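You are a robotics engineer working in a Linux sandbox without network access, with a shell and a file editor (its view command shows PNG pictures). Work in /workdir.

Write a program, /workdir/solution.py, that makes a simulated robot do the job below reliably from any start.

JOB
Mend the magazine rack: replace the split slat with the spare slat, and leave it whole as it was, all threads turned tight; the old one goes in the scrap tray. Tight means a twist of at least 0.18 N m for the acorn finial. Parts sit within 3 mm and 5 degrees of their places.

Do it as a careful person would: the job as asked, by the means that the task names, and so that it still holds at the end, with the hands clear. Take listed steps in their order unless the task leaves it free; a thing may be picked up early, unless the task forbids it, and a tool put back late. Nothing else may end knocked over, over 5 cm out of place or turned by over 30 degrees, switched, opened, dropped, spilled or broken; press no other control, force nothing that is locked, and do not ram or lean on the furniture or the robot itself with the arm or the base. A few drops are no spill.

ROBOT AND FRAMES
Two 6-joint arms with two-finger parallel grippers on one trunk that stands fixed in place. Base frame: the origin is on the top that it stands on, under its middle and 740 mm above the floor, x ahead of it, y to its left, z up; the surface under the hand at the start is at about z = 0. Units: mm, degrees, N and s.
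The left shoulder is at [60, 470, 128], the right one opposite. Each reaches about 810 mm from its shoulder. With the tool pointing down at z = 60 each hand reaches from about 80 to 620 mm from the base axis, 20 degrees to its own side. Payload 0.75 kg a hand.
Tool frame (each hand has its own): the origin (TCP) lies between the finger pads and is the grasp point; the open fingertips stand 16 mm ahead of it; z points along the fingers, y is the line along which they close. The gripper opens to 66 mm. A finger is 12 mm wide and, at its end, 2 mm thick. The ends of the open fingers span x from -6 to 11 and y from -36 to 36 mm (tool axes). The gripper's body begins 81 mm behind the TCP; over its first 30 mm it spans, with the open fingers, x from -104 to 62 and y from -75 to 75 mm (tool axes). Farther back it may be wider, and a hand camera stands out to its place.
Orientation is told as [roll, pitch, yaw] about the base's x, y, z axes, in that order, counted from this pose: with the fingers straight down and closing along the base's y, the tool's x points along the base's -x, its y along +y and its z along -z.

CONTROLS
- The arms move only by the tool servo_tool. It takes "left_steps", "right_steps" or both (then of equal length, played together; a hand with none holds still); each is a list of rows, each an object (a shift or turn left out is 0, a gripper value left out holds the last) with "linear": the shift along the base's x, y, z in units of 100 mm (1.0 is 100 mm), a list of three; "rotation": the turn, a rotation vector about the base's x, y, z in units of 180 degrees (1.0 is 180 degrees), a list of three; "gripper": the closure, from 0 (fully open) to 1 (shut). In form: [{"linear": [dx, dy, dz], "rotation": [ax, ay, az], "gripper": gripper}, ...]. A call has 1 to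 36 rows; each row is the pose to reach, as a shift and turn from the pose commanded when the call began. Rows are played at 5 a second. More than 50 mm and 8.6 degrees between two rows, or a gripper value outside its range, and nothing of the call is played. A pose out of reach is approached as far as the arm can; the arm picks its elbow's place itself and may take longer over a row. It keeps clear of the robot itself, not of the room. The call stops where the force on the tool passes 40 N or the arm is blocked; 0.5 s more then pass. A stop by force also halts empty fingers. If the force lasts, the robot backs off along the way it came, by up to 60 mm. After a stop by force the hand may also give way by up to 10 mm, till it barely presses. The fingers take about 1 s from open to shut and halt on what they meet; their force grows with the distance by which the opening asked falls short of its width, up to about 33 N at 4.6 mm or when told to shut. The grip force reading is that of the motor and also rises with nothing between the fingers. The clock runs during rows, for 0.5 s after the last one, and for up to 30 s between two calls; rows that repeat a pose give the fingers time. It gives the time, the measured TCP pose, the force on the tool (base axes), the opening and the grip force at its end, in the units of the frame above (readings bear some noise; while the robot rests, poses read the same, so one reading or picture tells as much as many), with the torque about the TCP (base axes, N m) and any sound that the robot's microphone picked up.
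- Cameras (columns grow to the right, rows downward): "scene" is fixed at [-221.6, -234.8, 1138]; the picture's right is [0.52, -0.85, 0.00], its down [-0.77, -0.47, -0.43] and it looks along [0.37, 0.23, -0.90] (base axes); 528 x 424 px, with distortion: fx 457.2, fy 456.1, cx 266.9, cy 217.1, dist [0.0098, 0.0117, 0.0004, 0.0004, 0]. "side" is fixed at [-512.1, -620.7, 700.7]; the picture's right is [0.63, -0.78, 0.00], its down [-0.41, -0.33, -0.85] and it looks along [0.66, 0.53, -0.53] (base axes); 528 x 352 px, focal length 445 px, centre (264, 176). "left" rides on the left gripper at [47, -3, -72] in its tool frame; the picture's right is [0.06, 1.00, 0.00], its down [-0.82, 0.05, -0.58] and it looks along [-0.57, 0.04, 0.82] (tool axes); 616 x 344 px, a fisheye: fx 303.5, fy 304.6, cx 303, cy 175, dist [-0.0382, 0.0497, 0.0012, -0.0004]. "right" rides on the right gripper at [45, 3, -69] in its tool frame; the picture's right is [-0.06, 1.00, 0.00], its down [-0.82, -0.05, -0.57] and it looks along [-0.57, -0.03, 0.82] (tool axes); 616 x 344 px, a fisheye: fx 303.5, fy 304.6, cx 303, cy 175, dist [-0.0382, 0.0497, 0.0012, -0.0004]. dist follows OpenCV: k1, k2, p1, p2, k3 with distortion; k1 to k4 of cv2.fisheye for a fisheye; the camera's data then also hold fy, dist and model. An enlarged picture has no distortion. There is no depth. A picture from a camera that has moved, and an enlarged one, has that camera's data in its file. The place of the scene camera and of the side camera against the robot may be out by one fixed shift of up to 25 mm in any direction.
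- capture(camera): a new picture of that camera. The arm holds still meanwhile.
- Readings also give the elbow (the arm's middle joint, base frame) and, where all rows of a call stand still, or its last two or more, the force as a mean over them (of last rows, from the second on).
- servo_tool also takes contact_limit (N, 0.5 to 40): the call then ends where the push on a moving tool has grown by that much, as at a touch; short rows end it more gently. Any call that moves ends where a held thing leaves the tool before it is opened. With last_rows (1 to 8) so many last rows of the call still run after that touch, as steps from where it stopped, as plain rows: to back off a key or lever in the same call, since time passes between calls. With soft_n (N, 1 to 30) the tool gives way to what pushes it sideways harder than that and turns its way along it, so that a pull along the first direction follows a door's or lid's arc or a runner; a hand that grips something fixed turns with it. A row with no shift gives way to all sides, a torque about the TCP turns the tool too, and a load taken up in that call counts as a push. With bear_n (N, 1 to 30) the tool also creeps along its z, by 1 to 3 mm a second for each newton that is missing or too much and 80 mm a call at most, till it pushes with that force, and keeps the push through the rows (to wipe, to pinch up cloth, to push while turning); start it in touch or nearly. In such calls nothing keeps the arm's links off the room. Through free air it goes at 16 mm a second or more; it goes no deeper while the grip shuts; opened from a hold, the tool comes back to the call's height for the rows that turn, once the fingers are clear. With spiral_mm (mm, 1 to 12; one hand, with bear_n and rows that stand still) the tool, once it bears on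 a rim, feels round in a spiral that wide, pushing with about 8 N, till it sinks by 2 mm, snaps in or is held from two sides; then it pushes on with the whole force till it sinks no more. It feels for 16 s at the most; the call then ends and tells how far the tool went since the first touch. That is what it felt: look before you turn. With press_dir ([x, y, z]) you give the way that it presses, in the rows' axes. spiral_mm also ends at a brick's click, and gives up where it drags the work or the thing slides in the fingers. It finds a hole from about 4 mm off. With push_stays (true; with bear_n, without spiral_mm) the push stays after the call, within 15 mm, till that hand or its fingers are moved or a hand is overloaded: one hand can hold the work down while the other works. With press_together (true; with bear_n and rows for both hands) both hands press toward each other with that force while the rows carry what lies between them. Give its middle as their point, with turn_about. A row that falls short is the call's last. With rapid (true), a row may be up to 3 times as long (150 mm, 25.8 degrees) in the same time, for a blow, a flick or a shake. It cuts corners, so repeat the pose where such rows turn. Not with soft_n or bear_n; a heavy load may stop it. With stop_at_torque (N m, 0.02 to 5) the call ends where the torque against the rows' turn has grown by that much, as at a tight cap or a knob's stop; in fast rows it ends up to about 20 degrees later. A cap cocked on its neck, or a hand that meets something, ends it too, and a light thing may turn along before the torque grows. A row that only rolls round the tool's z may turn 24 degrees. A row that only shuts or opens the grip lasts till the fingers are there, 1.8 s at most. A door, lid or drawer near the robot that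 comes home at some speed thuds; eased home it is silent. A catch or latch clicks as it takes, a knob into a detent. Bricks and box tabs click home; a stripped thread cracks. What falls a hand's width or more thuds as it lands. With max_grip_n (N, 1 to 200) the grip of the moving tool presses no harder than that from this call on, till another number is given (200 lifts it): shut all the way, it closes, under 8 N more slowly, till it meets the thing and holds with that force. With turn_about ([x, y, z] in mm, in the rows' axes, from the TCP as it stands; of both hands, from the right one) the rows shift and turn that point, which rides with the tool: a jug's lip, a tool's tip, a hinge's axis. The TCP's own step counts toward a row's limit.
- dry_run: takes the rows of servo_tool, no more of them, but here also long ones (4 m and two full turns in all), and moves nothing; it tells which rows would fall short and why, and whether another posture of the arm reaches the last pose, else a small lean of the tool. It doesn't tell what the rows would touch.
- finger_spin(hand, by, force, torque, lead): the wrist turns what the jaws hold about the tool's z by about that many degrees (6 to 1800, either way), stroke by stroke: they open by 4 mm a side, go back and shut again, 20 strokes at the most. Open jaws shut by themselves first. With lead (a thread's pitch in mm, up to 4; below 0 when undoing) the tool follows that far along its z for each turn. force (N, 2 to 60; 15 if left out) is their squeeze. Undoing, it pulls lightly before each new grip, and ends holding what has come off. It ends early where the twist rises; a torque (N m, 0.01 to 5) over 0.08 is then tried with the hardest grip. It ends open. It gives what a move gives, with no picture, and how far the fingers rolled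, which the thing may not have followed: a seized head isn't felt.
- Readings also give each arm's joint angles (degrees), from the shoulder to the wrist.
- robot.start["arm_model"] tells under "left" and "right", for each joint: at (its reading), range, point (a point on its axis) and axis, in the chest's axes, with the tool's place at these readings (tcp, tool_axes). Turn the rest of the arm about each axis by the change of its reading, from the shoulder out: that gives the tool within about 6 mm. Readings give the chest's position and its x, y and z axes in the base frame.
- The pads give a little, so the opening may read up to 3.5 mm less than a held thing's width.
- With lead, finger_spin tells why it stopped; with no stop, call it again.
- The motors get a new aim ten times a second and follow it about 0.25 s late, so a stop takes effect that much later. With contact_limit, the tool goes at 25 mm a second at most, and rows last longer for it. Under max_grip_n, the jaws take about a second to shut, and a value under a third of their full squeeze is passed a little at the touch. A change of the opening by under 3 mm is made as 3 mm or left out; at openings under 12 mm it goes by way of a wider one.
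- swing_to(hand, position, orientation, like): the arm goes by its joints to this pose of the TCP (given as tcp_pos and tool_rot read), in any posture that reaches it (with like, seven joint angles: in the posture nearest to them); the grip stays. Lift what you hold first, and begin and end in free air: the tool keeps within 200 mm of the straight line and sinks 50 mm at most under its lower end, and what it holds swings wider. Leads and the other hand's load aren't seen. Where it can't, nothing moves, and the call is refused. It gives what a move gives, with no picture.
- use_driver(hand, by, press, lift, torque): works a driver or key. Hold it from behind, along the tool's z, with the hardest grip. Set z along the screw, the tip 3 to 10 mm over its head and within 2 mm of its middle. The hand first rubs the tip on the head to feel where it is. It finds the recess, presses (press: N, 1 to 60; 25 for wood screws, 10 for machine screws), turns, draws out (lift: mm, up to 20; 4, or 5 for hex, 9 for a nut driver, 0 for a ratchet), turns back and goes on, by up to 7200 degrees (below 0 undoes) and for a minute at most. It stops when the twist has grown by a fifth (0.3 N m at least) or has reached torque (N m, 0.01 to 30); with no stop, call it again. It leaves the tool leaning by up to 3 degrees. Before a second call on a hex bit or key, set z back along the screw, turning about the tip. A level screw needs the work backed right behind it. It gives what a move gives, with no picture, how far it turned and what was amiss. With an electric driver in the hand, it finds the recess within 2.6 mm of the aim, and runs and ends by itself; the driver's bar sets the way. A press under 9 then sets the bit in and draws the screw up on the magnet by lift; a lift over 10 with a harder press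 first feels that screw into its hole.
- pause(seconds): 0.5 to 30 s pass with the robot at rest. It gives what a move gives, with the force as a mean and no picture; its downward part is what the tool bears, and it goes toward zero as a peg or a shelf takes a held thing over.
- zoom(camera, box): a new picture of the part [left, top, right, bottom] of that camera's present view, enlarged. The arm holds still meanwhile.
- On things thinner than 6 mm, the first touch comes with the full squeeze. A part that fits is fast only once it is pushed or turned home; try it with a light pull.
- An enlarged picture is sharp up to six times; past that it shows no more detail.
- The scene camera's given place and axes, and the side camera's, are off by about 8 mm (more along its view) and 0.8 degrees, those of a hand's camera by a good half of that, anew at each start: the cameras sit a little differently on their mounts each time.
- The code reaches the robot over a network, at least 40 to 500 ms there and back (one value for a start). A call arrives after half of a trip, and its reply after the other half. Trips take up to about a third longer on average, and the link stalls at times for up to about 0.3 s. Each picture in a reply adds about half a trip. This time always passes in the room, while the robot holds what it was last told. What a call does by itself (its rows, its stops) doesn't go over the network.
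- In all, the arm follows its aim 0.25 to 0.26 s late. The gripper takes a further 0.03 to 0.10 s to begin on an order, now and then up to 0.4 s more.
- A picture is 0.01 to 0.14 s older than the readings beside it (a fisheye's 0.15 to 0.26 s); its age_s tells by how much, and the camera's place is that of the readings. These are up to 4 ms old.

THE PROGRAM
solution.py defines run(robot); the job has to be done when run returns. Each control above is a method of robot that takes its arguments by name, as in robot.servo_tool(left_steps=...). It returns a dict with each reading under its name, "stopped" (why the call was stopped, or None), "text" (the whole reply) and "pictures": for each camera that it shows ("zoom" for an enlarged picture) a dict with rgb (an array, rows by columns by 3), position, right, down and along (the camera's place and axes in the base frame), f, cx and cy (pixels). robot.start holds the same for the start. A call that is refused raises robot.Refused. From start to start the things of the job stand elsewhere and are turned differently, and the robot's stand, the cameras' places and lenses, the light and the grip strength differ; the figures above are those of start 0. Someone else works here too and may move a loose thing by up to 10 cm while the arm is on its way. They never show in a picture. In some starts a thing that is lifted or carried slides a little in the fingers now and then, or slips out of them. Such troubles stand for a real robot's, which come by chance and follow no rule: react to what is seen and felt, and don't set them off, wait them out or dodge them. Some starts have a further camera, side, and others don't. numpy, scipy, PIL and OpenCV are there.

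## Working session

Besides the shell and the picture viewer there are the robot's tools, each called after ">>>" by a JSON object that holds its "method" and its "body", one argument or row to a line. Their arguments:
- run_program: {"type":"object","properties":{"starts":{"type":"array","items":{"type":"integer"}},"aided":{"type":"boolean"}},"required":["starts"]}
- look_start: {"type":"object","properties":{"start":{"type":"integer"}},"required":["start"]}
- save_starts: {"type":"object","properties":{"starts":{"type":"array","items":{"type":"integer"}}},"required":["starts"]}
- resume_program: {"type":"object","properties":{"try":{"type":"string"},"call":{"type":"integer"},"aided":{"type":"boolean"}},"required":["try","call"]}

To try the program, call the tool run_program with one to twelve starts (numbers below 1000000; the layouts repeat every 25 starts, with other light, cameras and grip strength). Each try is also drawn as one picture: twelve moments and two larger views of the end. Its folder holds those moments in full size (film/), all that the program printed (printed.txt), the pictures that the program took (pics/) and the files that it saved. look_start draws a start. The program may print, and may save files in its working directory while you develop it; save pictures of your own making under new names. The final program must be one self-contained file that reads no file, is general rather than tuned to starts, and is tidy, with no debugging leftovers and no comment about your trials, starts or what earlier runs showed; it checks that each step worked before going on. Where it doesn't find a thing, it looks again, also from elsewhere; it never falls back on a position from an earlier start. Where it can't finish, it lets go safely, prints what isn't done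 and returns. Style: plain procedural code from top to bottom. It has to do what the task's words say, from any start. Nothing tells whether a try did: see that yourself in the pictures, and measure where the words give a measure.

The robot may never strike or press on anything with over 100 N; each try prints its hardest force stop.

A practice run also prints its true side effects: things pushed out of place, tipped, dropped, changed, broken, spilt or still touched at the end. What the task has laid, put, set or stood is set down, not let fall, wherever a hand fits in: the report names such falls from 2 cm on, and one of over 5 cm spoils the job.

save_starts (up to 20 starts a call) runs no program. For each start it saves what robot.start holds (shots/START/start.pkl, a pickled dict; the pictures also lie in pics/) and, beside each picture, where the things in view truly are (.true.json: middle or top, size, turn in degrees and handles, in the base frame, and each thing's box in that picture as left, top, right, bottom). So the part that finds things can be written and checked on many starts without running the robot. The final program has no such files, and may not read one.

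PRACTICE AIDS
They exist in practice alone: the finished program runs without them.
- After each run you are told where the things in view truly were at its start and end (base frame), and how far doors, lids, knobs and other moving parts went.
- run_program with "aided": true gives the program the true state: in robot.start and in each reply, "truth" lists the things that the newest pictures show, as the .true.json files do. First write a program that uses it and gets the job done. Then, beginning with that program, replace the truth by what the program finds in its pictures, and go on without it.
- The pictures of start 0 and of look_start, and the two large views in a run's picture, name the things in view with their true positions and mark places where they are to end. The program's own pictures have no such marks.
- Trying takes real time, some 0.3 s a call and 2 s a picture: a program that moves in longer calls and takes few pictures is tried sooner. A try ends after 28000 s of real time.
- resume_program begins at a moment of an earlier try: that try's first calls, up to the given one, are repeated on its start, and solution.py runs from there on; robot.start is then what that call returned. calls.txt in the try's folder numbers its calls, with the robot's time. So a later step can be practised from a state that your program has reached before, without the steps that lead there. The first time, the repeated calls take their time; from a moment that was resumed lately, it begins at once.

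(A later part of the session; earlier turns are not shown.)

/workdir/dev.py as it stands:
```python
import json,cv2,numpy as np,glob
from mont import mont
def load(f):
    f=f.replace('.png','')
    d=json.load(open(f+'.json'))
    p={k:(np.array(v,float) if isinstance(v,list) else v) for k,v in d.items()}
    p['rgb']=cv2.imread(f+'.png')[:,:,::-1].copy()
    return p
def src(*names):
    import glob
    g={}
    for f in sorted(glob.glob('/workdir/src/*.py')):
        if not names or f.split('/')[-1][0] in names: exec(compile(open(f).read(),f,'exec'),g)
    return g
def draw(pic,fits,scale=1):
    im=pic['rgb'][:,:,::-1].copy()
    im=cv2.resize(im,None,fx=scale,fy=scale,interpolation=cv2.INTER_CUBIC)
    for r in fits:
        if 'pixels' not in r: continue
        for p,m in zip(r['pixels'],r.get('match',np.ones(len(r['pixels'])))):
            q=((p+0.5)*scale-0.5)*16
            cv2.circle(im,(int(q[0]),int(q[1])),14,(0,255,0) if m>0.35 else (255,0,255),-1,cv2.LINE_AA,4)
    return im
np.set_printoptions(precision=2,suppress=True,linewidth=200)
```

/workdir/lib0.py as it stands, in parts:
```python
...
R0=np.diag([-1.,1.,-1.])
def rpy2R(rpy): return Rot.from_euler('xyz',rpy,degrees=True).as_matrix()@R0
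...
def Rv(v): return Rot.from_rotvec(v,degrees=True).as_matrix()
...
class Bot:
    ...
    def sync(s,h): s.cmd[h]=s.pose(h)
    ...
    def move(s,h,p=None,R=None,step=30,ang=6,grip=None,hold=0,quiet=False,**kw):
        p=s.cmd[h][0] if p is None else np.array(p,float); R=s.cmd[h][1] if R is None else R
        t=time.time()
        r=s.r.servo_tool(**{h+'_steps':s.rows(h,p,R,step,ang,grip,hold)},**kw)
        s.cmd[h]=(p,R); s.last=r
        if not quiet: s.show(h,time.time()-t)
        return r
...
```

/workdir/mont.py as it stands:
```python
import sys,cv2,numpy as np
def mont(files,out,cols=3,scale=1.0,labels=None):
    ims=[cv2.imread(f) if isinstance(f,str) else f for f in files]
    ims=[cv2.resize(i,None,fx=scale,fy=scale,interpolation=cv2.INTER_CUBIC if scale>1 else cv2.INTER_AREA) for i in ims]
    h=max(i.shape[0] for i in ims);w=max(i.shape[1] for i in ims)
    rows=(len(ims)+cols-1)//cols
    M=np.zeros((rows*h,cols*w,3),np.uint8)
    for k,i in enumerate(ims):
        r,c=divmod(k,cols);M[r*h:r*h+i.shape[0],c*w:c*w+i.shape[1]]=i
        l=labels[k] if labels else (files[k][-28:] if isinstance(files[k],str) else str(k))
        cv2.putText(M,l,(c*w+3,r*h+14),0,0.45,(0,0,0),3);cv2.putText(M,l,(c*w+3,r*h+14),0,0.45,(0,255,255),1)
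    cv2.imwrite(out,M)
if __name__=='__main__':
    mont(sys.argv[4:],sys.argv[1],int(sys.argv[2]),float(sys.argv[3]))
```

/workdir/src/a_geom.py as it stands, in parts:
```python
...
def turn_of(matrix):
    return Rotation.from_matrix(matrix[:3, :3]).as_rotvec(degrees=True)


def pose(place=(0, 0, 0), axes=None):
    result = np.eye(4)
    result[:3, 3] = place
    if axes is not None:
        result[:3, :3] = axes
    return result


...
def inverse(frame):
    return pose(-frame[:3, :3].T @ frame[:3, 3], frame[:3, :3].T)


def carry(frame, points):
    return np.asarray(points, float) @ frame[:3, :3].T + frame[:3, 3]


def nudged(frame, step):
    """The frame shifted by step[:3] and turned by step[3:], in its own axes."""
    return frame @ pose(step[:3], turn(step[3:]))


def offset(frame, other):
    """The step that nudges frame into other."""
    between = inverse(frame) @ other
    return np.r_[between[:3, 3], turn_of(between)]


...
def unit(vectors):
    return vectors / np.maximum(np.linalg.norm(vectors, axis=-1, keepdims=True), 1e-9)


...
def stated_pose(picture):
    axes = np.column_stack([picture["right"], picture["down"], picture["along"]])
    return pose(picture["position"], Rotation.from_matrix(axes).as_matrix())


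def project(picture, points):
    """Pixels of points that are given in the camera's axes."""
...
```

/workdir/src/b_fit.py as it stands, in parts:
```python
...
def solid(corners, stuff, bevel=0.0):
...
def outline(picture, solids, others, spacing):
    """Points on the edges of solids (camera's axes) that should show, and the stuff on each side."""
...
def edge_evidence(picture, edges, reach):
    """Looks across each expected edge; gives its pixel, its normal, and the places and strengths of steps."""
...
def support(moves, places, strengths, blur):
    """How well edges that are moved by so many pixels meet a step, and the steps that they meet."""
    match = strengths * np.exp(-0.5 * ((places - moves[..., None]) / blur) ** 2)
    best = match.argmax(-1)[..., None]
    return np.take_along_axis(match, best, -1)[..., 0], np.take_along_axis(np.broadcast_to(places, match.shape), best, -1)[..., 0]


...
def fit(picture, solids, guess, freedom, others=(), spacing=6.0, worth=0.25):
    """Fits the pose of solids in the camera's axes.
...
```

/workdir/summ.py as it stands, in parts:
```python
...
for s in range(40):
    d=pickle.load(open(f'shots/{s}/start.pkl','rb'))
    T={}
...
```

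View /workdir/v/a.png

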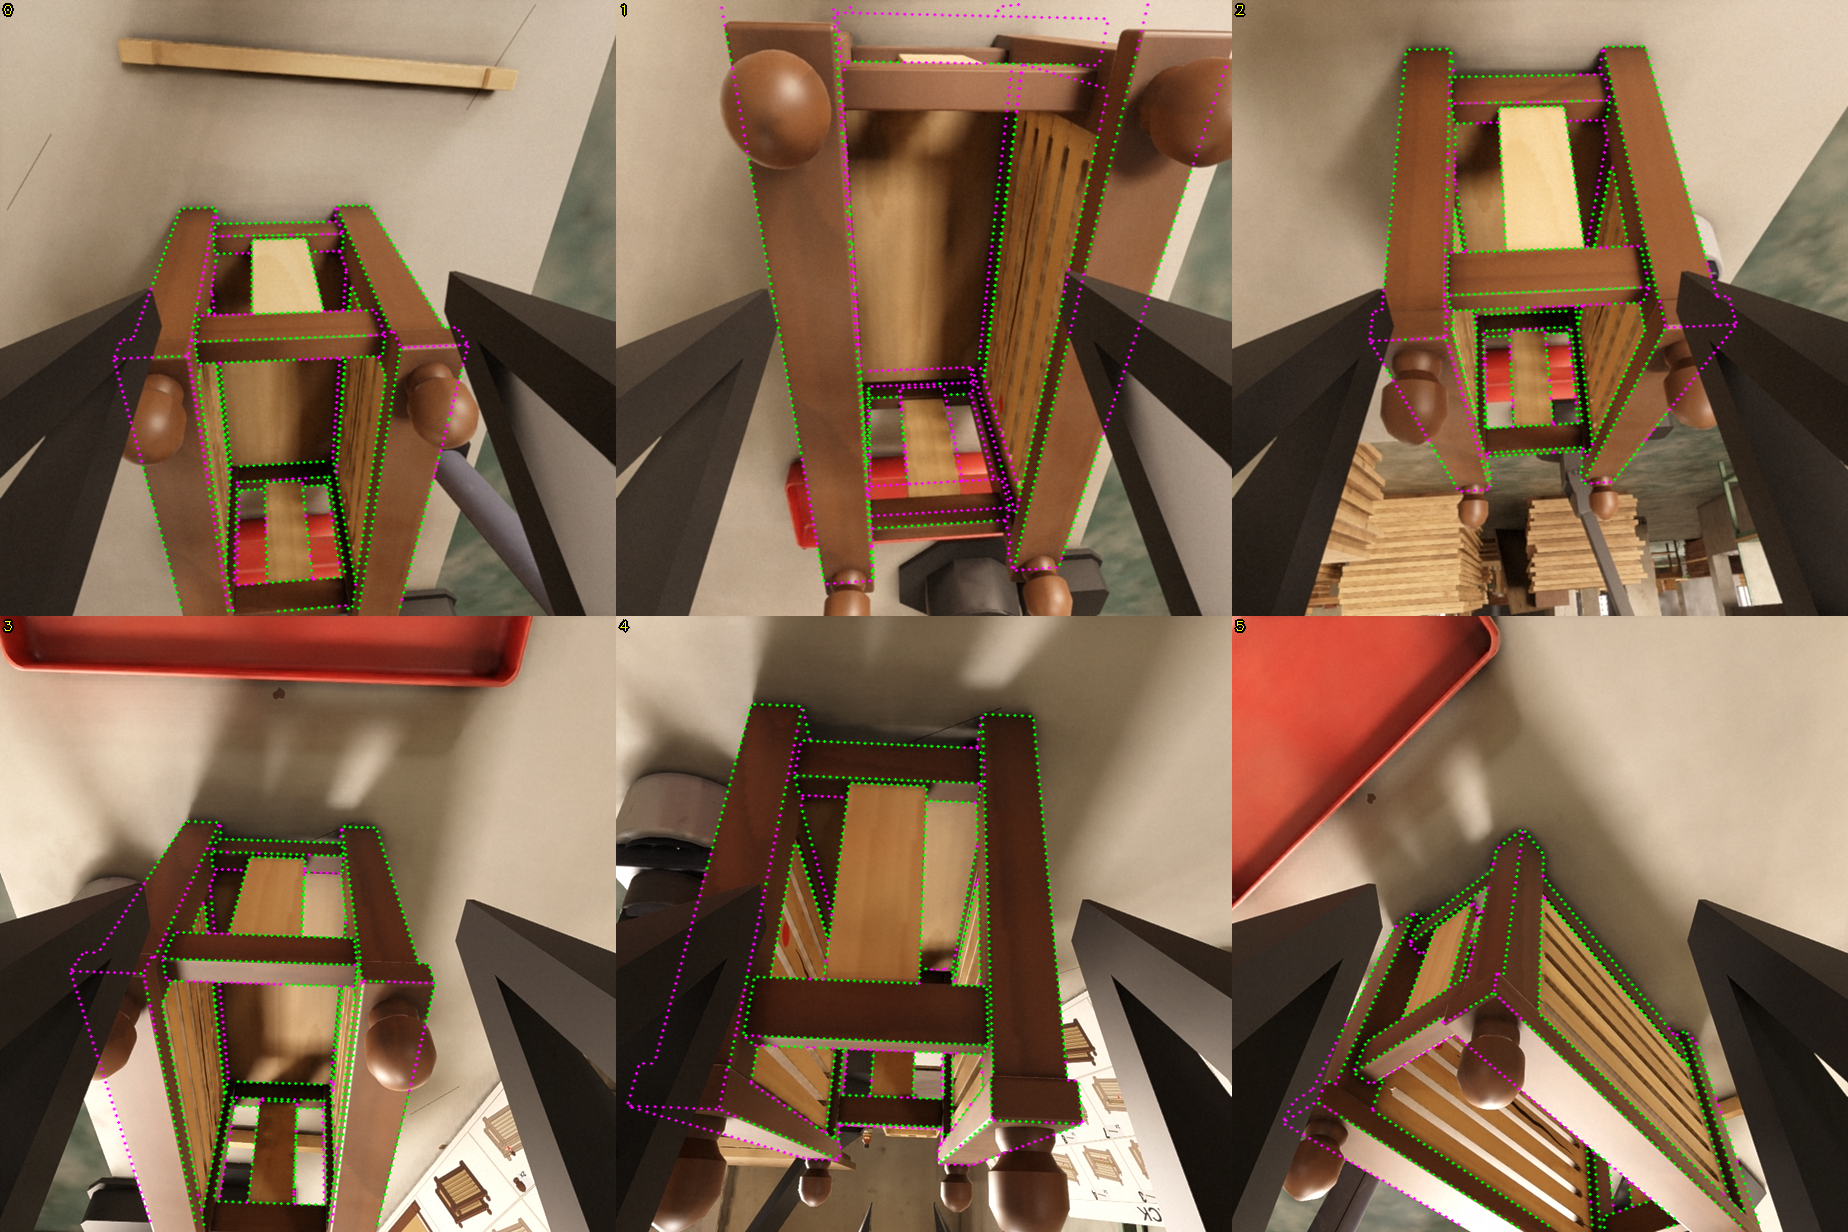

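```bash
cd /workdir
cat > solution.py <<'E'
import sys; sys.path.insert(0,'/workdir')
from lib0 import *
def run(robot):
    b=Bot(robot); data=[]
    def snap(h,tag,box=None):
        r=robot.capture(camera=h) if box is None else robot.zoom(camera=h,box=box)
        data.append(dict(h=h,tag=tag,pic=r['pictures'][h if box is None else 'zoom'],read={k:v for k,v in b.last.items() if k not in('pictures','text')},cmd=b.cmd[h]))
    b.move('left',[400,200,300],Rv([0,0,-60])@Rv([0,25,0])@R0,hold=2,quiet=True)
    for g in (0,0.3,0.55,0.8,1):
        b.move('left',grip=g,hold=3,quiet=True); snap('left','finger'); snap('left','fzoom',[150,80,470,344])
    b.move('left',grip=0,hold=3,quiet=True)
    rng=np.random.default_rng(1)
    for h,s in (('left',1),('right',-1)):
        b.move(h,[250,-50+s*270,340],rpy2R([0,0,-s*70]),quiet=True)
        for k in range(22):
            y=rng.uniform(60,290); x=rng.uniform(185,300); z=rng.uniform(295,340)
            yaw=-s*(90+np.degrees(np.arctan2(x-140,y+50))*rng.uniform(0.3,1)+rng.uniform(-15,15))
            pitch=rng.uniform(0,20) if y<180 else rng.uniform(-5,35)
            R=Rv([0,0,yaw])@Rv([rng.uniform(-8,8),-pitch,0])@R0
            r=b.move(h,[x,-50+s*y,z],R,hold=2,quiet=True)
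            if np.linalg.norm(b.pose(h)[0]-b.cmd[h][0])>20: b.sync(h); print(r['text'][:300])
            snap(h,'rack')
        b.move(h,[250,-50+s*330,340],rpy2R([0,0,-s*70]),quiet=True)
    pickle.dump((data,robot.start),open('data.pkl','wb'))
E
```

```text
(no output)
```

>>> {"method": "run_program", "body": {
  "starts": [0,2,14]
}}

```text
start 0: the program ran to its end; ended at 132 s after 109 calls; force stops 0; side effects: none; picture: runs/008_start0/film.png
truly, at the start (base frame, mm): ash slat middle [78.0, -50.0, 56.0], turned -90.0 degrees; ash slat middle [78.0, -50.0, 81.0], turned -90.0 degrees; spare slat middle [106.0, -298.0, 12.0], turned -3.0 degrees; ash slat middle [78.0, -50.0, 131.0], turned -90.0 degrees; ash slat middle [78.0, -50.0, 156.0], turned -90.0 degrees; ash slat middle [78.0, -50.0, 181.0], turned -90.0 degrees; top rail middle [78.0, -50.0, 204.0], turned -90.0 degrees; acorn finial middle [78.0, 86.0, 231.0], turned -90.0 degrees; acorn finial middle [78.0, -186.0, 231.0], turned -90.0 degrees; split slat middle [78.0, -50.0, 106.0], turned -90.0 degrees; scrap top [130.0, 260.0, 4.0], turned -90.0 degrees; leaflet middle [432.0, -390.0, 133.0], turned -105.0 degrees; magazine rack middle [141.0, -50.0, 125.0], turned -90.0 degrees; carpenter pencil middle [539.0, 457.0, 4.0], turned -84.0 degrees; scrap tray middle [130.0, 260.0, 18.0], turned -90.0 degrees
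truly, at the end (base frame, mm): ash slat middle [78.0, -50.0, 56.0], turned -90.0 degrees; ash slat middle [78.0, -50.0, 81.0], turned -90.0 degrees; spare slat middle [106.0, -298.0, 12.0], turned -3.0 degrees; ash slat middle [78.0, -50.0, 131.0], turned -90.0 degrees; ash slat middle [78.0, -50.0, 156.0], turned -90.0 degrees; ash slat middle [78.0, -50.0, 181.0], turned -90.0 degrees; top rail middle [78.0, -50.0, 204.0], turned -90.0 degrees; acorn finial middle [78.0, 86.0, 231.0], turned -90.0 degrees; acorn finial middle [78.0, -186.0, 231.0], turned -90.0 degrees; split slat middle [78.0, -50.0, 106.0], turned -90.0 degrees; scrap top [130.0, 260.0, 4.0], turned -90.0 degrees; leaflet middle [432.0, -390.0, 133.0], turned -105.0 degrees; scrap tray middle [130.0, 260.0, 18.0], turned -90.0 degrees; magazine rack middle [141.0, -50.0, 125.0], turned -90.0 degrees
clock: 21.3
left_tcp_pos: [256.3, 226.6, 318.9]
left_tool_rot: [-5.3, -16.9, -95.0]
left_contact_force: [-4.1, 4.6, -5.2]
left_mean force: [-4.68, 4.83, -5.71]
left_wrist_torque: [0.33, 0.16, -0.09]
left_opening: 65.5
left_grip_force: 0.0
left_joint angles: [40.5, -11.5, 0.0, 86.9, 17.0, 98.7, -51.9

start 2: the program ran to its end; ended at 119 s after 109 calls; force stops 0; side effects: none; picture: runs/008_start2/film.png
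truly, at the start (base frame, mm): ash slat middle [78.0, -50.0, 56.0], turned -90.0 degrees; ash slat middle [78.0, -50.0, 81.0], turned -90.0 degrees; spare slat middle [140.0, -295.0, 12.0], turned 5.0 degrees; ash slat middle [78.0, -50.0, 131.0], turned -90.0 degrees; ash slat middle [78.0, -50.0, 156.0], turned -90.0 degrees; ash slat middle [78.0, -50.0, 181.0], turned -90.0 degrees; top rail middle [78.0, -50.0, 204.0], turned -90.0 degrees; acorn finial middle [78.0, 86.0, 231.0], turned -90.0 degrees; acorn finial middle [78.0, -186.0, 231.0], turned -90.0 degrees; split slat middle [78.0, -50.0, 106.0], turned -90.0 degrees; scrap top [130.0, 260.0, 4.0], turned -90.0 degrees; leaflet middle [469.0, -336.0, 133.0], turned -91.0 degrees; magazine rack middle [141.0, -50.0, 125.0], turned -90.0 degrees; carpenter pencil middle [539.0, 457.0, 4.0], turned -84.0 degrees; scrap tray middle [130.0, 260.0, 18.0], turned -90.0 degrees
truly, at the end (base frame, mm): ash slat middle [78.0, -50.0, 56.0], turned -90.0 degrees; ash slat middle [78.0, -50.0, 81.0], turned -90.0 degrees; spare slat middle [140.0, -295.0, 12.0], turned 5.0 degrees; ash slat middle [78.0, -50.0, 131.0], turned -90.0 degrees; ash slat middle [78.0, -50.0, 156.0], turned -90.0 degrees; ash slat middle [78.0, -50.0, 181.0], turned -90.0 degrees; top rail middle [78.0, -50.0, 204.0], turned -90.0 degrees; acorn finial middle [78.0, 86.0, 231.0], turned -90.0 degrees; acorn finial middle [78.0, -186.0, 231.0], turned -90.0 degrees; split slat middle [78.0, -50.0, 106.0], turned -90.0 degrees; scrap top [130.0, 260.0, 4.0], turned -90.0 degrees; leaflet middle [469.0, -336.0, 133.0], turned -91.0 degrees; scrap tray middle [130.0, 260.0, 18.0], turned -90.0 degrees; magazine rack middle [141.0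, -50.0, 125.0], turned -90.0 degrees
clock: 19.2
left_tcp_pos: [255.7, 228.0, 320.6]
left_tool_rot: [-5.5, -17.0, -95.0]
left_contact_force: [-4.9, 4.3, -3.9]
left_mean force: [-4.36, 4.5, -4.76]
left_wrist_torque: [0.16, 0.18, -0.07]
left_opening: 65.6
left_grip_force: 0.1
left_joint angles: [40.2, -11.6, 0.0, 86.8, 17.2, 99.0, -52.1]

start 14: the program ran to its end; ended at 123 s after 109 calls; force stops 0; side effects: none; picture: runs/008_start14/film.png
truly, at the start (base frame, mm): ash slat middle [78.0, -50.0, 56.0], turned -90.0 degrees; ash slat middle [78.0, -50.0, 81.0], turned -90.0 degrees; spare slat middle [110.0, -304.0, 12.0], turned 13.0 degrees; ash slat middle [78.0, -50.0, 131.0], turned -90.0 degrees; ash slat middle [78.0, -50.0, 156.0], turned -90.0 degrees; ash slat middle [78.0, -50.0, 181.0], turned -90.0 degrees; top rail middle [78.0, -50.0, 204.0], turned -90.0 degrees; acorn finial middle [78.0, 86.0, 231.0], turned -90.0 degrees; acorn finial middle [78.0, -186.0, 231.0], turned -90.0 degrees; split slat middle [78.0, -50.0, 106.0], turned -90.0 degrees; scrap top [130.0, 260.0, 4.0], turned -90.0 degrees; leaflet middle [450.0, -406.0, 133.0], turned -100.0 degrees; magazine rack middle [141.0, -50.0, 125.0], turned -90.0 degrees; carpenter pencil middle [539.0, 457.0, 4.0], turned -84.0 degrees; scrap tray middle [130.0, 260.0, 18.0], turned -90.0 degrees
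truly, at the end (base frame, mm): ash slat middle [78.0, -50.0, 56.0], turned -90.0 degrees; ash slat middle [78.0, -50.0, 81.0], turned -90.0 degrees; spare slat middle [110.0, -304.0, 12.0], turned 13.0 degrees; ash slat middle [78.0, -50.0, 131.0], turned -90.0 degrees; ash slat middle [78.0, -50.0, 156.0], turned -90.0 degrees; ash slat middle [78.0, -50.0, 181.0], turned -90.0 degrees; top rail middle [78.0, -50.0, 204.0], turned -90.0 degrees; acorn finial middle [78.0, 86.0, 231.0], turned -90.0 degrees; acorn finial middle [78.0, -186.0, 231.0], turned -90.0 degrees; split slat middle [78.0, -50.0, 106.0], turned -90.0 degrees; scrap top [130.0, 260.0, 4.0], turned -90.0 degrees; leaflet middle [450.0, -406.0, 133.0], turned -100.0 degrees; scrap tray middle [130.0, 260.0, 18.0], turned -90.0 degrees; magazine rack middle [141.0, -50.0, 125.0], turned -90.0 degrees
clock: 19.2
left_tcp_pos: [256.6, 228.2, 320.5]
left_tool_rot: [-5.5, -16.9, -95.1]
left_contact_force: [-4.9, 5.7, -5.3]
left_mean force: [-4.85, 4.71, -5.71]
left_wrist_torque: [0.27, 0.1, 0.02]
left_opening: 65.6
left_grip_force: 0.0
left_joint angles: [40.1, -11.5, 0.0, 86.7, 17.2, 99.2, -52.3]
```

```bash
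cd /workdir; ls runs; python3 mont.py v/a.png 3 1 $(ls runs/008_start0/pics/*zoom.png | head -5) runs/009_start2/pics/*04_zoom.png
```

```text
003_start0
004_start0
005_start0
006_start0
007_start0
008_start0
008_start14
008_start2[ WARN:0@0.069] global loadsave.cpp:275 findDecoder imread_('runs/009_start2/pics/*04_zoom.png'): can't open/read file: check file path/integrity
Traceback (most recent call last):
  File "/workdir/mont.py", line 14, in <module>
    mont(sys.argv[4:],sys.argv[1],int(sys.argv[2]),float(sys.argv[3]))
    ~~~~^^^^^^^^^^^^^^^^^^^^^^^^^^^^^^^^^^^^^^^^^^^^^^^^^^^^^^^^^^^^^^
  File "/workdir/mont.py", line 4, in mont
    ims=[cv2.resize(i,None,fx=scale,fy=scale,interpolation=cv2.INTER_CUBIC if scale>1 else cv2.INTER_AREA) for i in ims]
         ~~~~~~~~~~^^^^^^^^^^^^^^^^^^^^^^^^^^^^^^^^^^^^^^^^^^^^^^^^^^^^^^^^^^^^^^^^^^^^^^^^^^^^^^^^^^^^^^^
cv2.error: OpenCV(4.12.0) /io/opencv/modules/imgproc/src/resize.cpp:4208: error: (-215:Assertion failed) !ssize.empty() in function 'resize'
```

View /workdir/v/a.png

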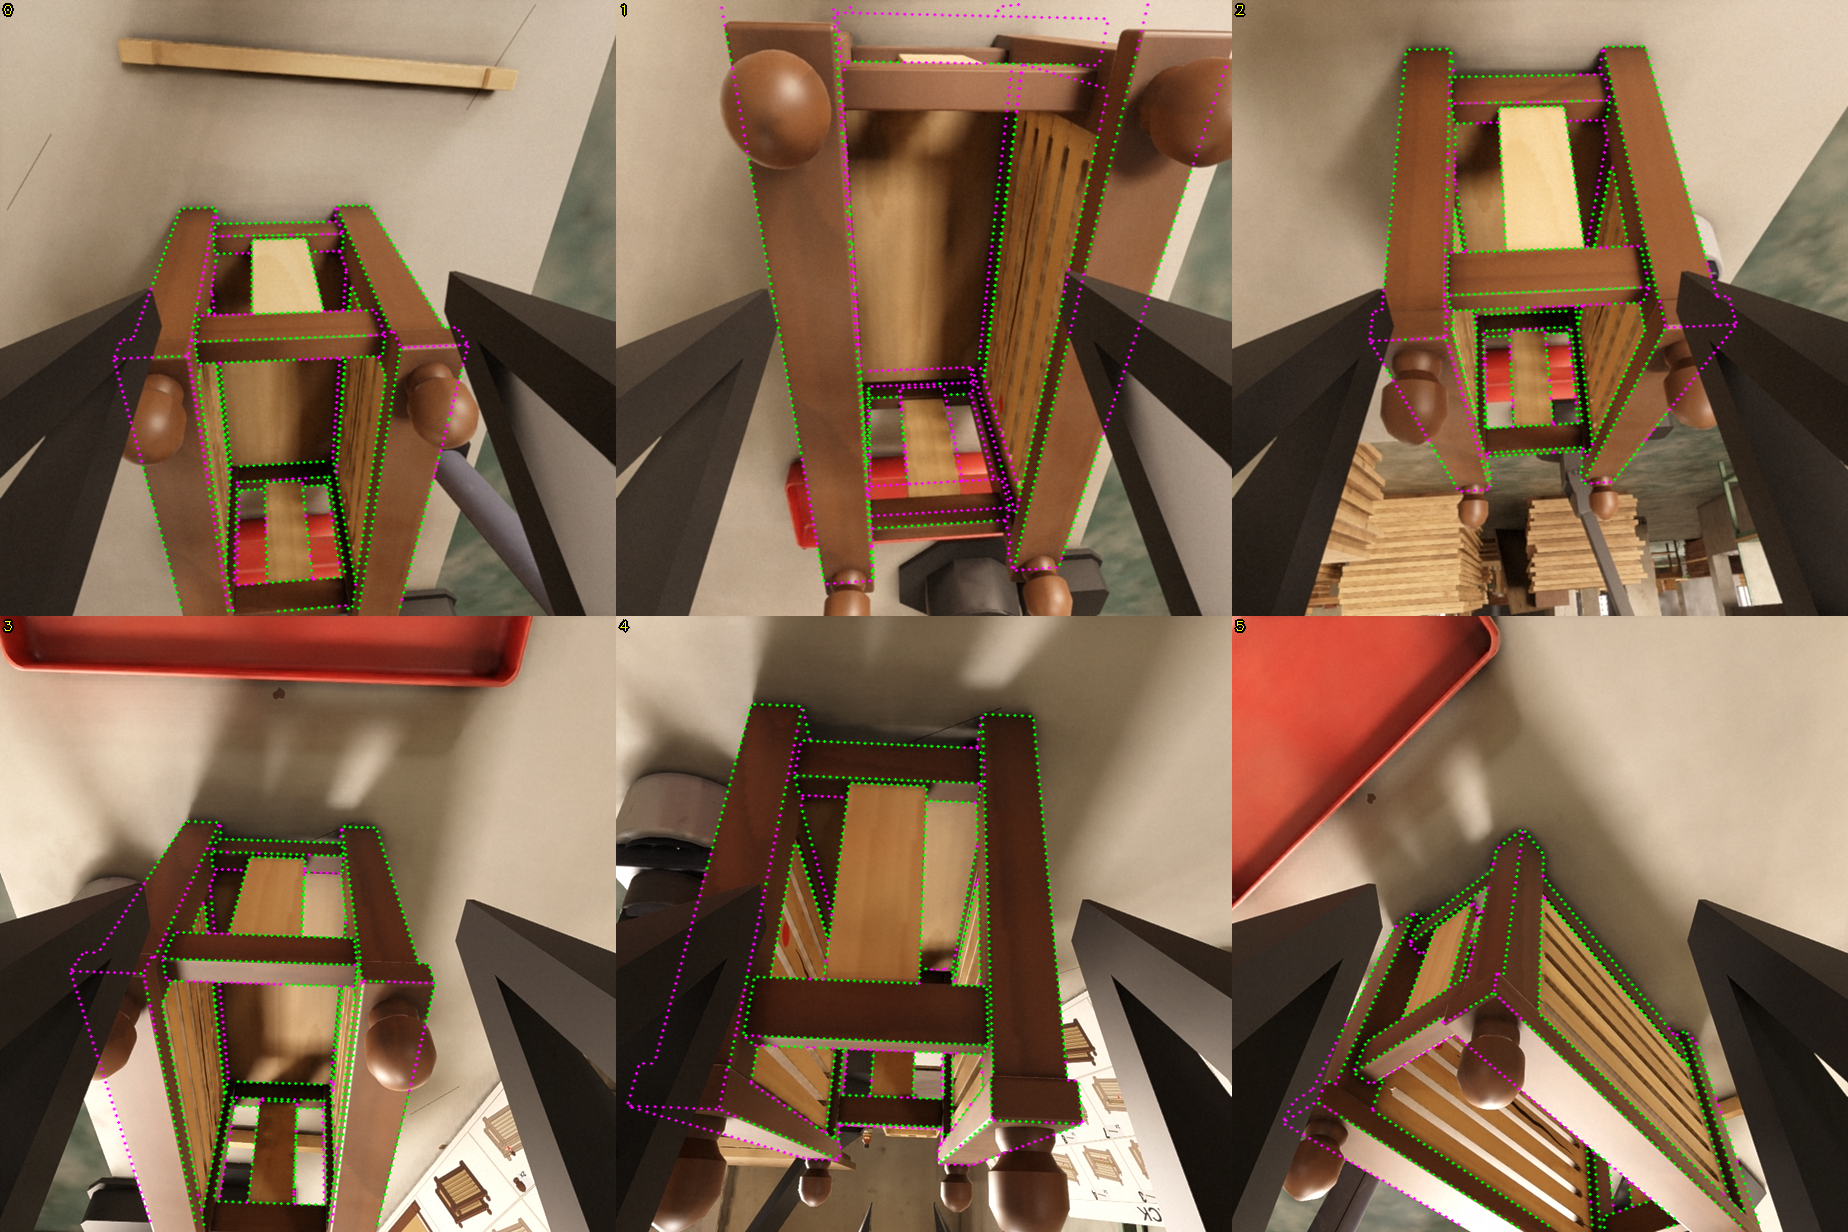

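```bash
cd /workdir; python3 mont.py v/a.png 2 1 $(ls runs/008_start0/pics/*_left.png | head -6 | tail -5 | sed -n '1p;3p;4p;5p')  $(ls runs/008_start0/pics/*zoom.png | sed -n '2p;4p')
```

```text
(no output)
```

View /workdir/v/a.png

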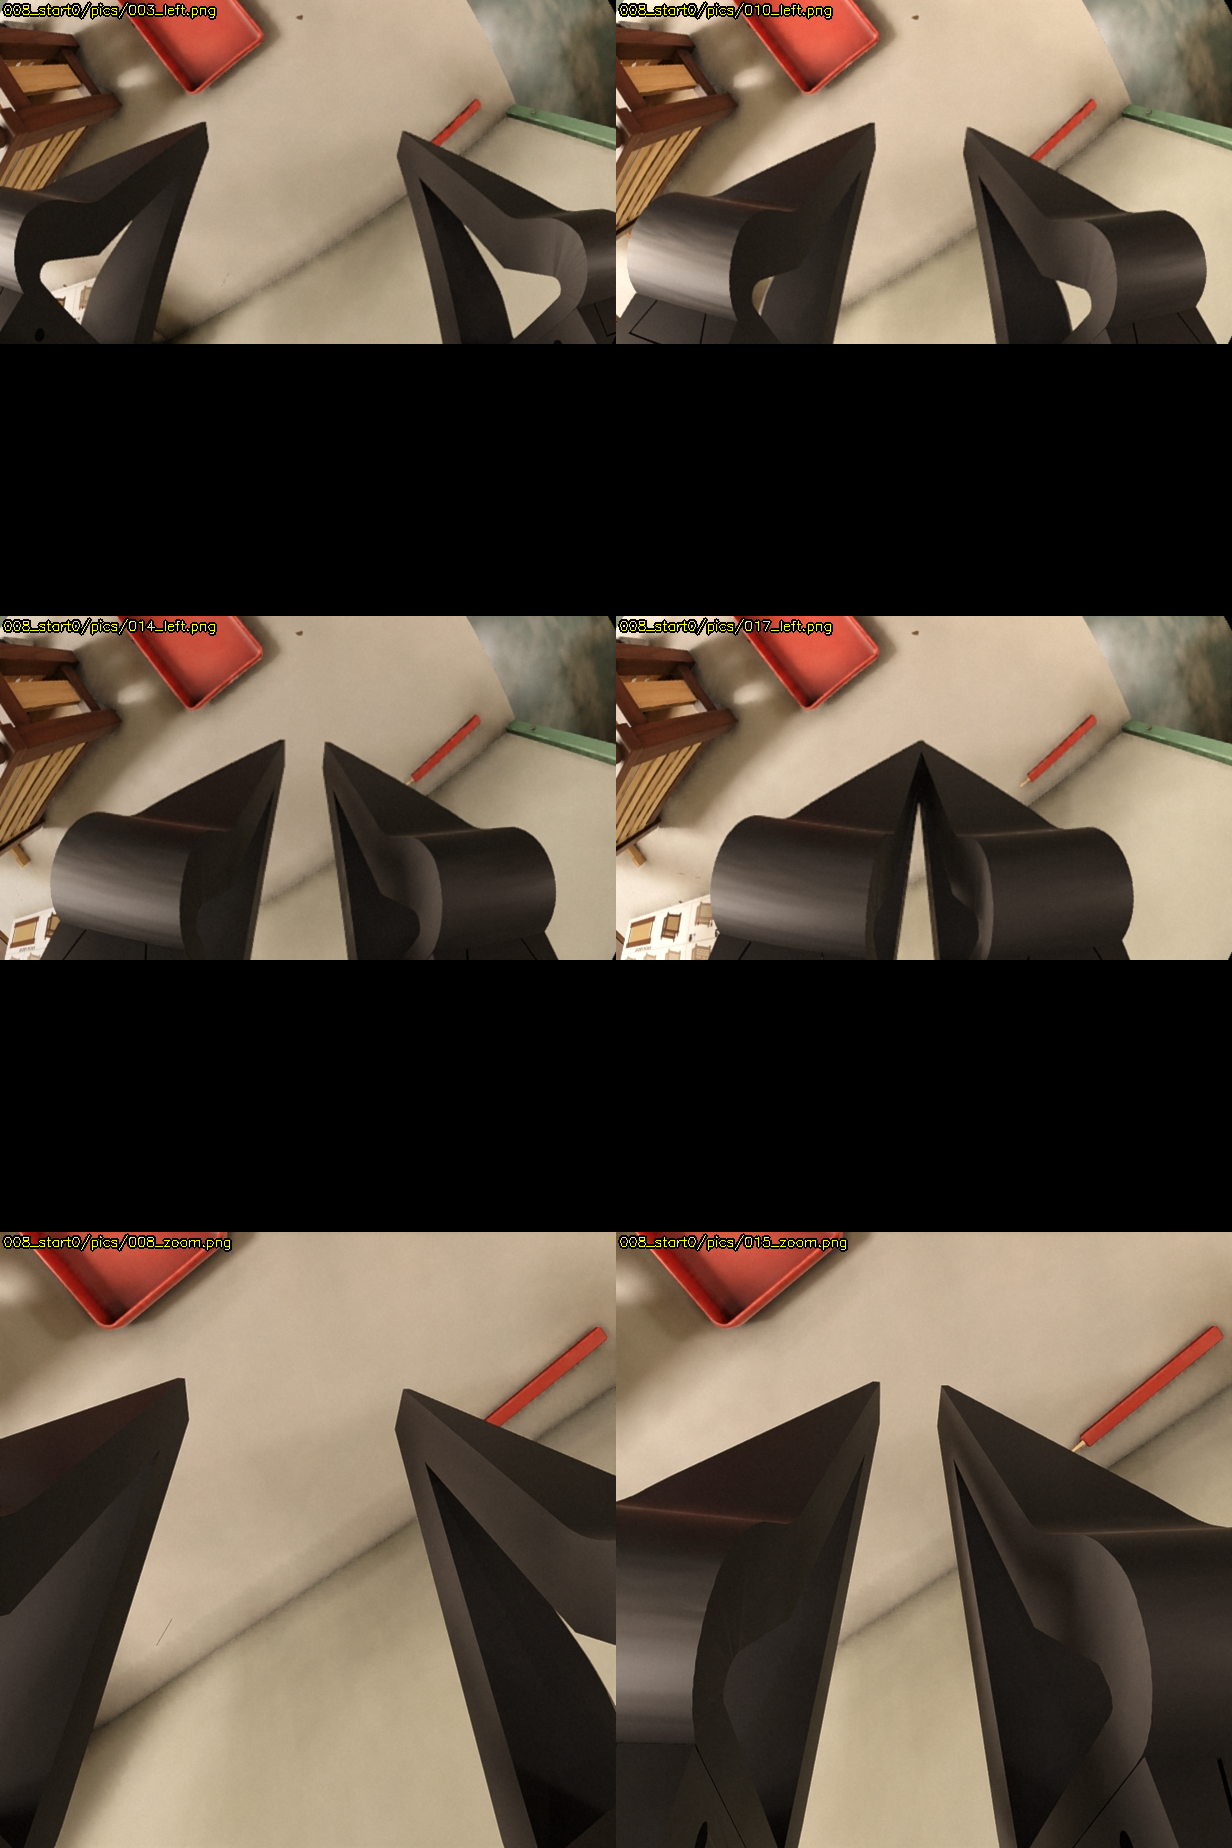

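```bash
cd /workdir; cat > t3.py <<'E'
from dev import *
import pickle
globals().update(src('a','b'))
def tcp(read,h): return pose(read[h+'_tcp_pos'],Rotation.from_euler('xyz',read[h+'_tool_rot'],degrees=True).as_matrix()@FINGERS_DOWN)
obs=[];cams=[]
for s in (0,2,14):
    D,st=pickle.load(open(f'runs/008_start{s}/data.pkl','rb'))
    cams.append(inverse(tcp(st,'left'))@stated_pose(st['pictures']['left']))
    for d in D:
        if d['tag'] in('finger','fzoom'): obs.append((len(cams)-1,d['pic'],d['read']['left_opening']))
    print(s,[o[2] for o in obs[-10::2]],cams[-1][:3,3],turn_of(cams[-1]))
for s in range(40):
    st=pickle.load(open(f'shots/{s}/start.pkl','rb'))
    for h in('left','right'):
        cams.append(inverse(tcp(st,h))@stated_pose(st['pictures'][h])); obs.append((len(cams)-1,st['pictures'][h],st[h+'_opening']))
        if s<4: print(s,h,cams[-1][:3,3],turn_of(cams[-1]),st['pictures'][h]['f'],st['pictures'][h]['rgb'].shape)
q=dict(t0=-5,t1=5,tz=16,ty=0,ix=-10,iy=2,ox=18,oy=22,o0=1.5,cx=20,cz=-27,cr=9,c1=40,fz=16,fy=0)
def segs(q,cam,op):
    P=[];T=[];out=[]
    def line(a,b,f0,f1,n,o):
        a=np.array(a,float);b=np.array(b,float)
        for f in np.linspace(f0,f1,n): P.append(a+(b-a)*f);T.append(unit(b-a));out.append(o)
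    line((q['t0'],q['fy'],q['fz']),(q['t1'],q['ty'],q['tz']),.25,.75,6,(0,-1,0))
    line((q['t0'],q['fy'],q['fz']),(q['ix'],q['iy'],-40),.05,1.1,24,(0,-1,0))
    line((q['t1'],q['o0'],q['tz']),(q['ox'],q['oy'],-20),.08,.8,20,(1,1,0))
    P=np.array(P)+[0,op/2,0];T=np.array(T);out=np.array(out,float)
    m=np.array([1,-1,1]);P=np.vstack([P,P*m]);T=np.vstack([T,T*m]);out=np.vstack([out,out*m])
    I=inverse(cam);P=carry(I,P);T=T@I[:3,:3].T;out=out@I[:3,:3].T
    ac=unit(np.cross(P,T));ac*=np.sign(np.sum(ac*out,1))[:,None]
    return dict(points=P,tangents=T,across=ac,before=np.full(len(P),ROBOT),behind=np.full(len(P),AIR))
free=['t0','t1','tz','ty','ix','iy','ox','oy','o0','fz','fy']
dev=np.zeros((len(cams),6));sig=np.array([4,4,4,.5,.5,.5])
for it,blur in enumerate((20,20,15,12,10,8,6,5,4,3,2,15,10,7,5,3,2,1.5,1,1,1,1,1,1)):
    n=len(free)+6*len(cams);H=np.zeros((n,n));g=np.zeros(n);sc=[]
    H[np.arange(n),np.arange(n)]=np.r_[np.ones(len(free))*0.5,np.tile(1/sig**2,len(cams))];g[len(free):]=(-dev/sig**2).ravel()
    for c,p,op in (obs if it>10 else obs[:30]):
        if op<5: continue
        cam=nudged(cams[c],dev[c]);e=segs(q,cam,op)
        px,nr,pl,stg=edge_evidence(p,e,int(2.5*blur+2));w,t=support(np.zeros(len(px)),pl,stg,blur);sc.append(w.mean())
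        J=[np.sum(nr*(project(p,segs(dict(q,**{k:q[k]+.01}),cam,op)['points'])-px),1)/.01 for k in free]
        J+=[np.sum(nr*(project(p,segs(q,nudged(cams[c],dev[c]+.01*np.eye(6)[j]),op)['points'])-px),1)/.01 for j in range(6)]
        J=np.array(J).T;idx=np.r_[np.arange(len(free)),len(free)+6*c+np.arange(6)];w=w/blur**2*4
        H[np.ix_(idx,idx)]+=J.T@(J*w[:,None]);g[idx]+=J.T@(w*t)
    d=np.linalg.solve(H,g)
    for j,k in enumerate(free):q[k]+=d[j]
    dev+=d[len(free):].reshape(-1,6)
print({k:round(float(q[k]),2) for k in free});print(np.array(sc)[:24],np.sort(sc)[:10])
print(dev[:7]);print(dev.mean(0),dev.std(0))
ims=[draw(p,[{'pixels':project(p,segs(q,nudged(cams[c],dev[c]),op)['points'])}]) for c,p,op in [obs[k] for k in(0,6,31,41)]]
mont(ims,'v/a.png',2)
E
python3 t3.py
```

```text
0 [66.1, 45.8, 30.1, 12.9, 0.0] [ 48.07  -2.14 -71.72] [-28.18 -26.43  83.52]
2 [66.0, 46.0, 30.0, 13.0, 0.0] [ 46.02  -4.14 -69.53] [-28.09 -26.5   83.56]
14 [66.0, 46.0, 30.0, 12.8, 0.0] [ 48.68  -2.58 -71.91] [-27.96 -26.41  83.68]
0 left [ 48.07  -2.14 -71.72] [-28.18 -26.43  83.52] 303.5 (344, 616, 3)
0 right [ 45.59   2.57 -68.11] [-26.9  -28.47  90.13] 303.5 (344, 616, 3)
1 left [ 47.46  -2.12 -71.81] [-28.04 -26.34  83.57] 303.5 (344, 616, 3)
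1 right [ 47.72   2.8  -71.21] [-26.86 -28.42  90.11] 303.5 (344, 616, 3)
2 left [ 46.02  -4.14 -69.53] [-28.09 -26.5   83.56] 303.5 (344, 616, 3)
2 right [ 47.19   2.96 -71.  ] [-26.84 -28.58  90.2 ] 303.5 (344, 616, 3)
3 left [ 48.39  -3.49 -72.02] [-28.11 -26.49  83.64] 303.5 (344, 616, 3)
3 right [ 47.51   2.81 -70.8 ] [-26.89 -28.59  90.16] 303.5 (344, 616, 3)
{'t0': -1.94, 't1': 7.7, 'tz': 15.92, 'ty': 0.07, 'ix': -22.29, 'iy': 5.64, 'ox': 14.97, 'oy': 17.52, 'o0': 1.94, 'fz': 15.84, 'fy': -0.02}
[0.9  0.85 0.82 0.9  0.88 0.88 0.88 0.97 0.87 0.9  0.88 0.92 0.89 0.95 0.91 0.96 0.86 0.91 0.88 0.93 0.87 0.92 0.87 0.96] [0.3  0.31 0.57 0.58 0.63 0.63 0.65 0.66 0.7  0.7 ]
[[ -0.66  -1.55  -2.44  -0.08  -0.38   0.49]
 [  0.12  -3.39 -13.35   0.15   0.58  -0.18]
 [ -2.96  -1.97  -2.71   0.02   0.25   0.24]
 [  7.56   3.88 -16.94   0.35  -2.21   2.43]
 [  2.    -1.92 -14.44  -0.48  -0.68   0.19]
 [  3.59   4.88 -10.98  -0.06  -2.28   1.89]
 [  0.56   0.87   0.43  -0.22   0.07   0.54]]
[-0.36 -0.03  0.   -0.01  0.07 -0.02] [2.93 3.47 6.44 0.32 0.87 0.75]
```

View /workdir/v/a.png

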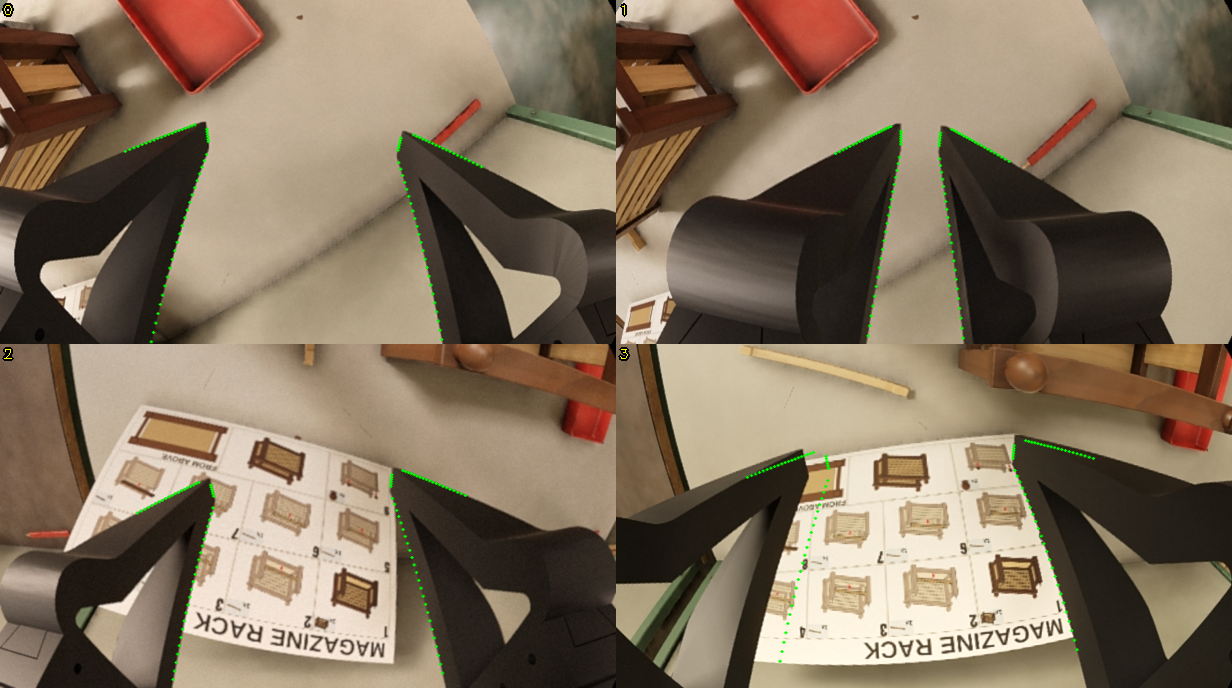

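```bash
cd /workdir; cat > src/c_things.py <<'E'

# ---------------------------------------------------------------- the shapes of the things

def finger_solids(opening, tips_only=False):
    wedge = [(7.7, 0, 16), (7.7, 2, 16), (-2, 0, 16), (-2, 2, 16),
             (15, 2.5, -20), (15, 17.5, -20), (-15.0, 3.6, -20), (-15.0, 15, -20)]
    bulge = [(18 + 11 * np.cos(a), y, -30 + 11 * np.sin(a)) for a in np.arange(8) * np.pi / 4 for y in (5, 33)]
    root = [(x, y, z) for x, y, z in [(-15.0, 3.6, -20), (15, 3.6, -20), (-15, 17, -20), (15, 20, -20),
                                      (-29.5, 7.6, -60), (20, 7.6, -60), (-29.5, 40, -60), (20, 40, -60)]]
    shapes = [wedge] if tips_only else [wedge, bulge, root]
    return [solid((np.array(shape) + Y * opening / 2) * [1, side, 1], ROBOT) for shape in shapes for side in (-1, 1)]

E
cat > t4.py <<'E'
from dev import *
import pickle
globals().update(src('a','b','c'))
def tcp(read,h): return pose(read[h+'_tcp_pos'],Rotation.from_euler('xyz',read[h+'_tool_rot'],degrees=True).as_matrix()@FINGERS_DOWN)
for s in (0,2,14):
    D,st=pickle.load(open(f'runs/008_start{s}/data.pkl','rb'))
    for h in('left','right'):
        M=np.array([offset(np.eye(4),inverse(tcp(d['read'],h))@stated_pose(d['pic'])) for d in D if d['h']==h and d['tag']=='rack'])
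        print(s,h,M.mean(0),M.std(0), offset(np.eye(4),inverse(tcp(st,h))@stated_pose(st['pictures'][h])))
E
python3 t4.py
```

```text
0 left [ 48.21  -3.55 -72.05 -28.11 -26.39  83.57] [0.18 0.17 0.26 0.04 0.04 0.04] [ 48.07  -2.14 -71.72 -28.18 -26.43  83.52]
0 right [ 45.57   2.97 -68.16 -26.89 -28.52  90.14] [0.19 0.14 0.17 0.04 0.03 0.03] [ 45.59   2.57 -68.11 -26.9  -28.47  90.13]
2 left [ 44.68  -2.63 -69.28 -28.15 -26.47  83.61] [0.14 0.32 0.31 0.07 0.03 0.03] [ 46.02  -4.14 -69.53 -28.09 -26.5   83.56]
2 right [ 47.67   2.51 -70.96 -26.82 -28.46  90.2 ] [0.26 0.17 0.17 0.03 0.03 0.03] [ 47.19   2.96 -71.   -26.84 -28.58  90.2 ]
14 left [ 47.3   -3.87 -71.86 -28.08 -26.61  83.64] [0.25 0.19 0.22 0.09 0.04 0.04] [ 48.68  -2.58 -71.91 -27.96 -26.41  83.68]
14 right [ 47.03   2.83 -69.86 -26.9  -28.46  90.33] [0.16 0.18 0.15 0.04 0.05 0.02] [ 46.49   2.61 -69.8  -26.67 -28.49  90.24]
```

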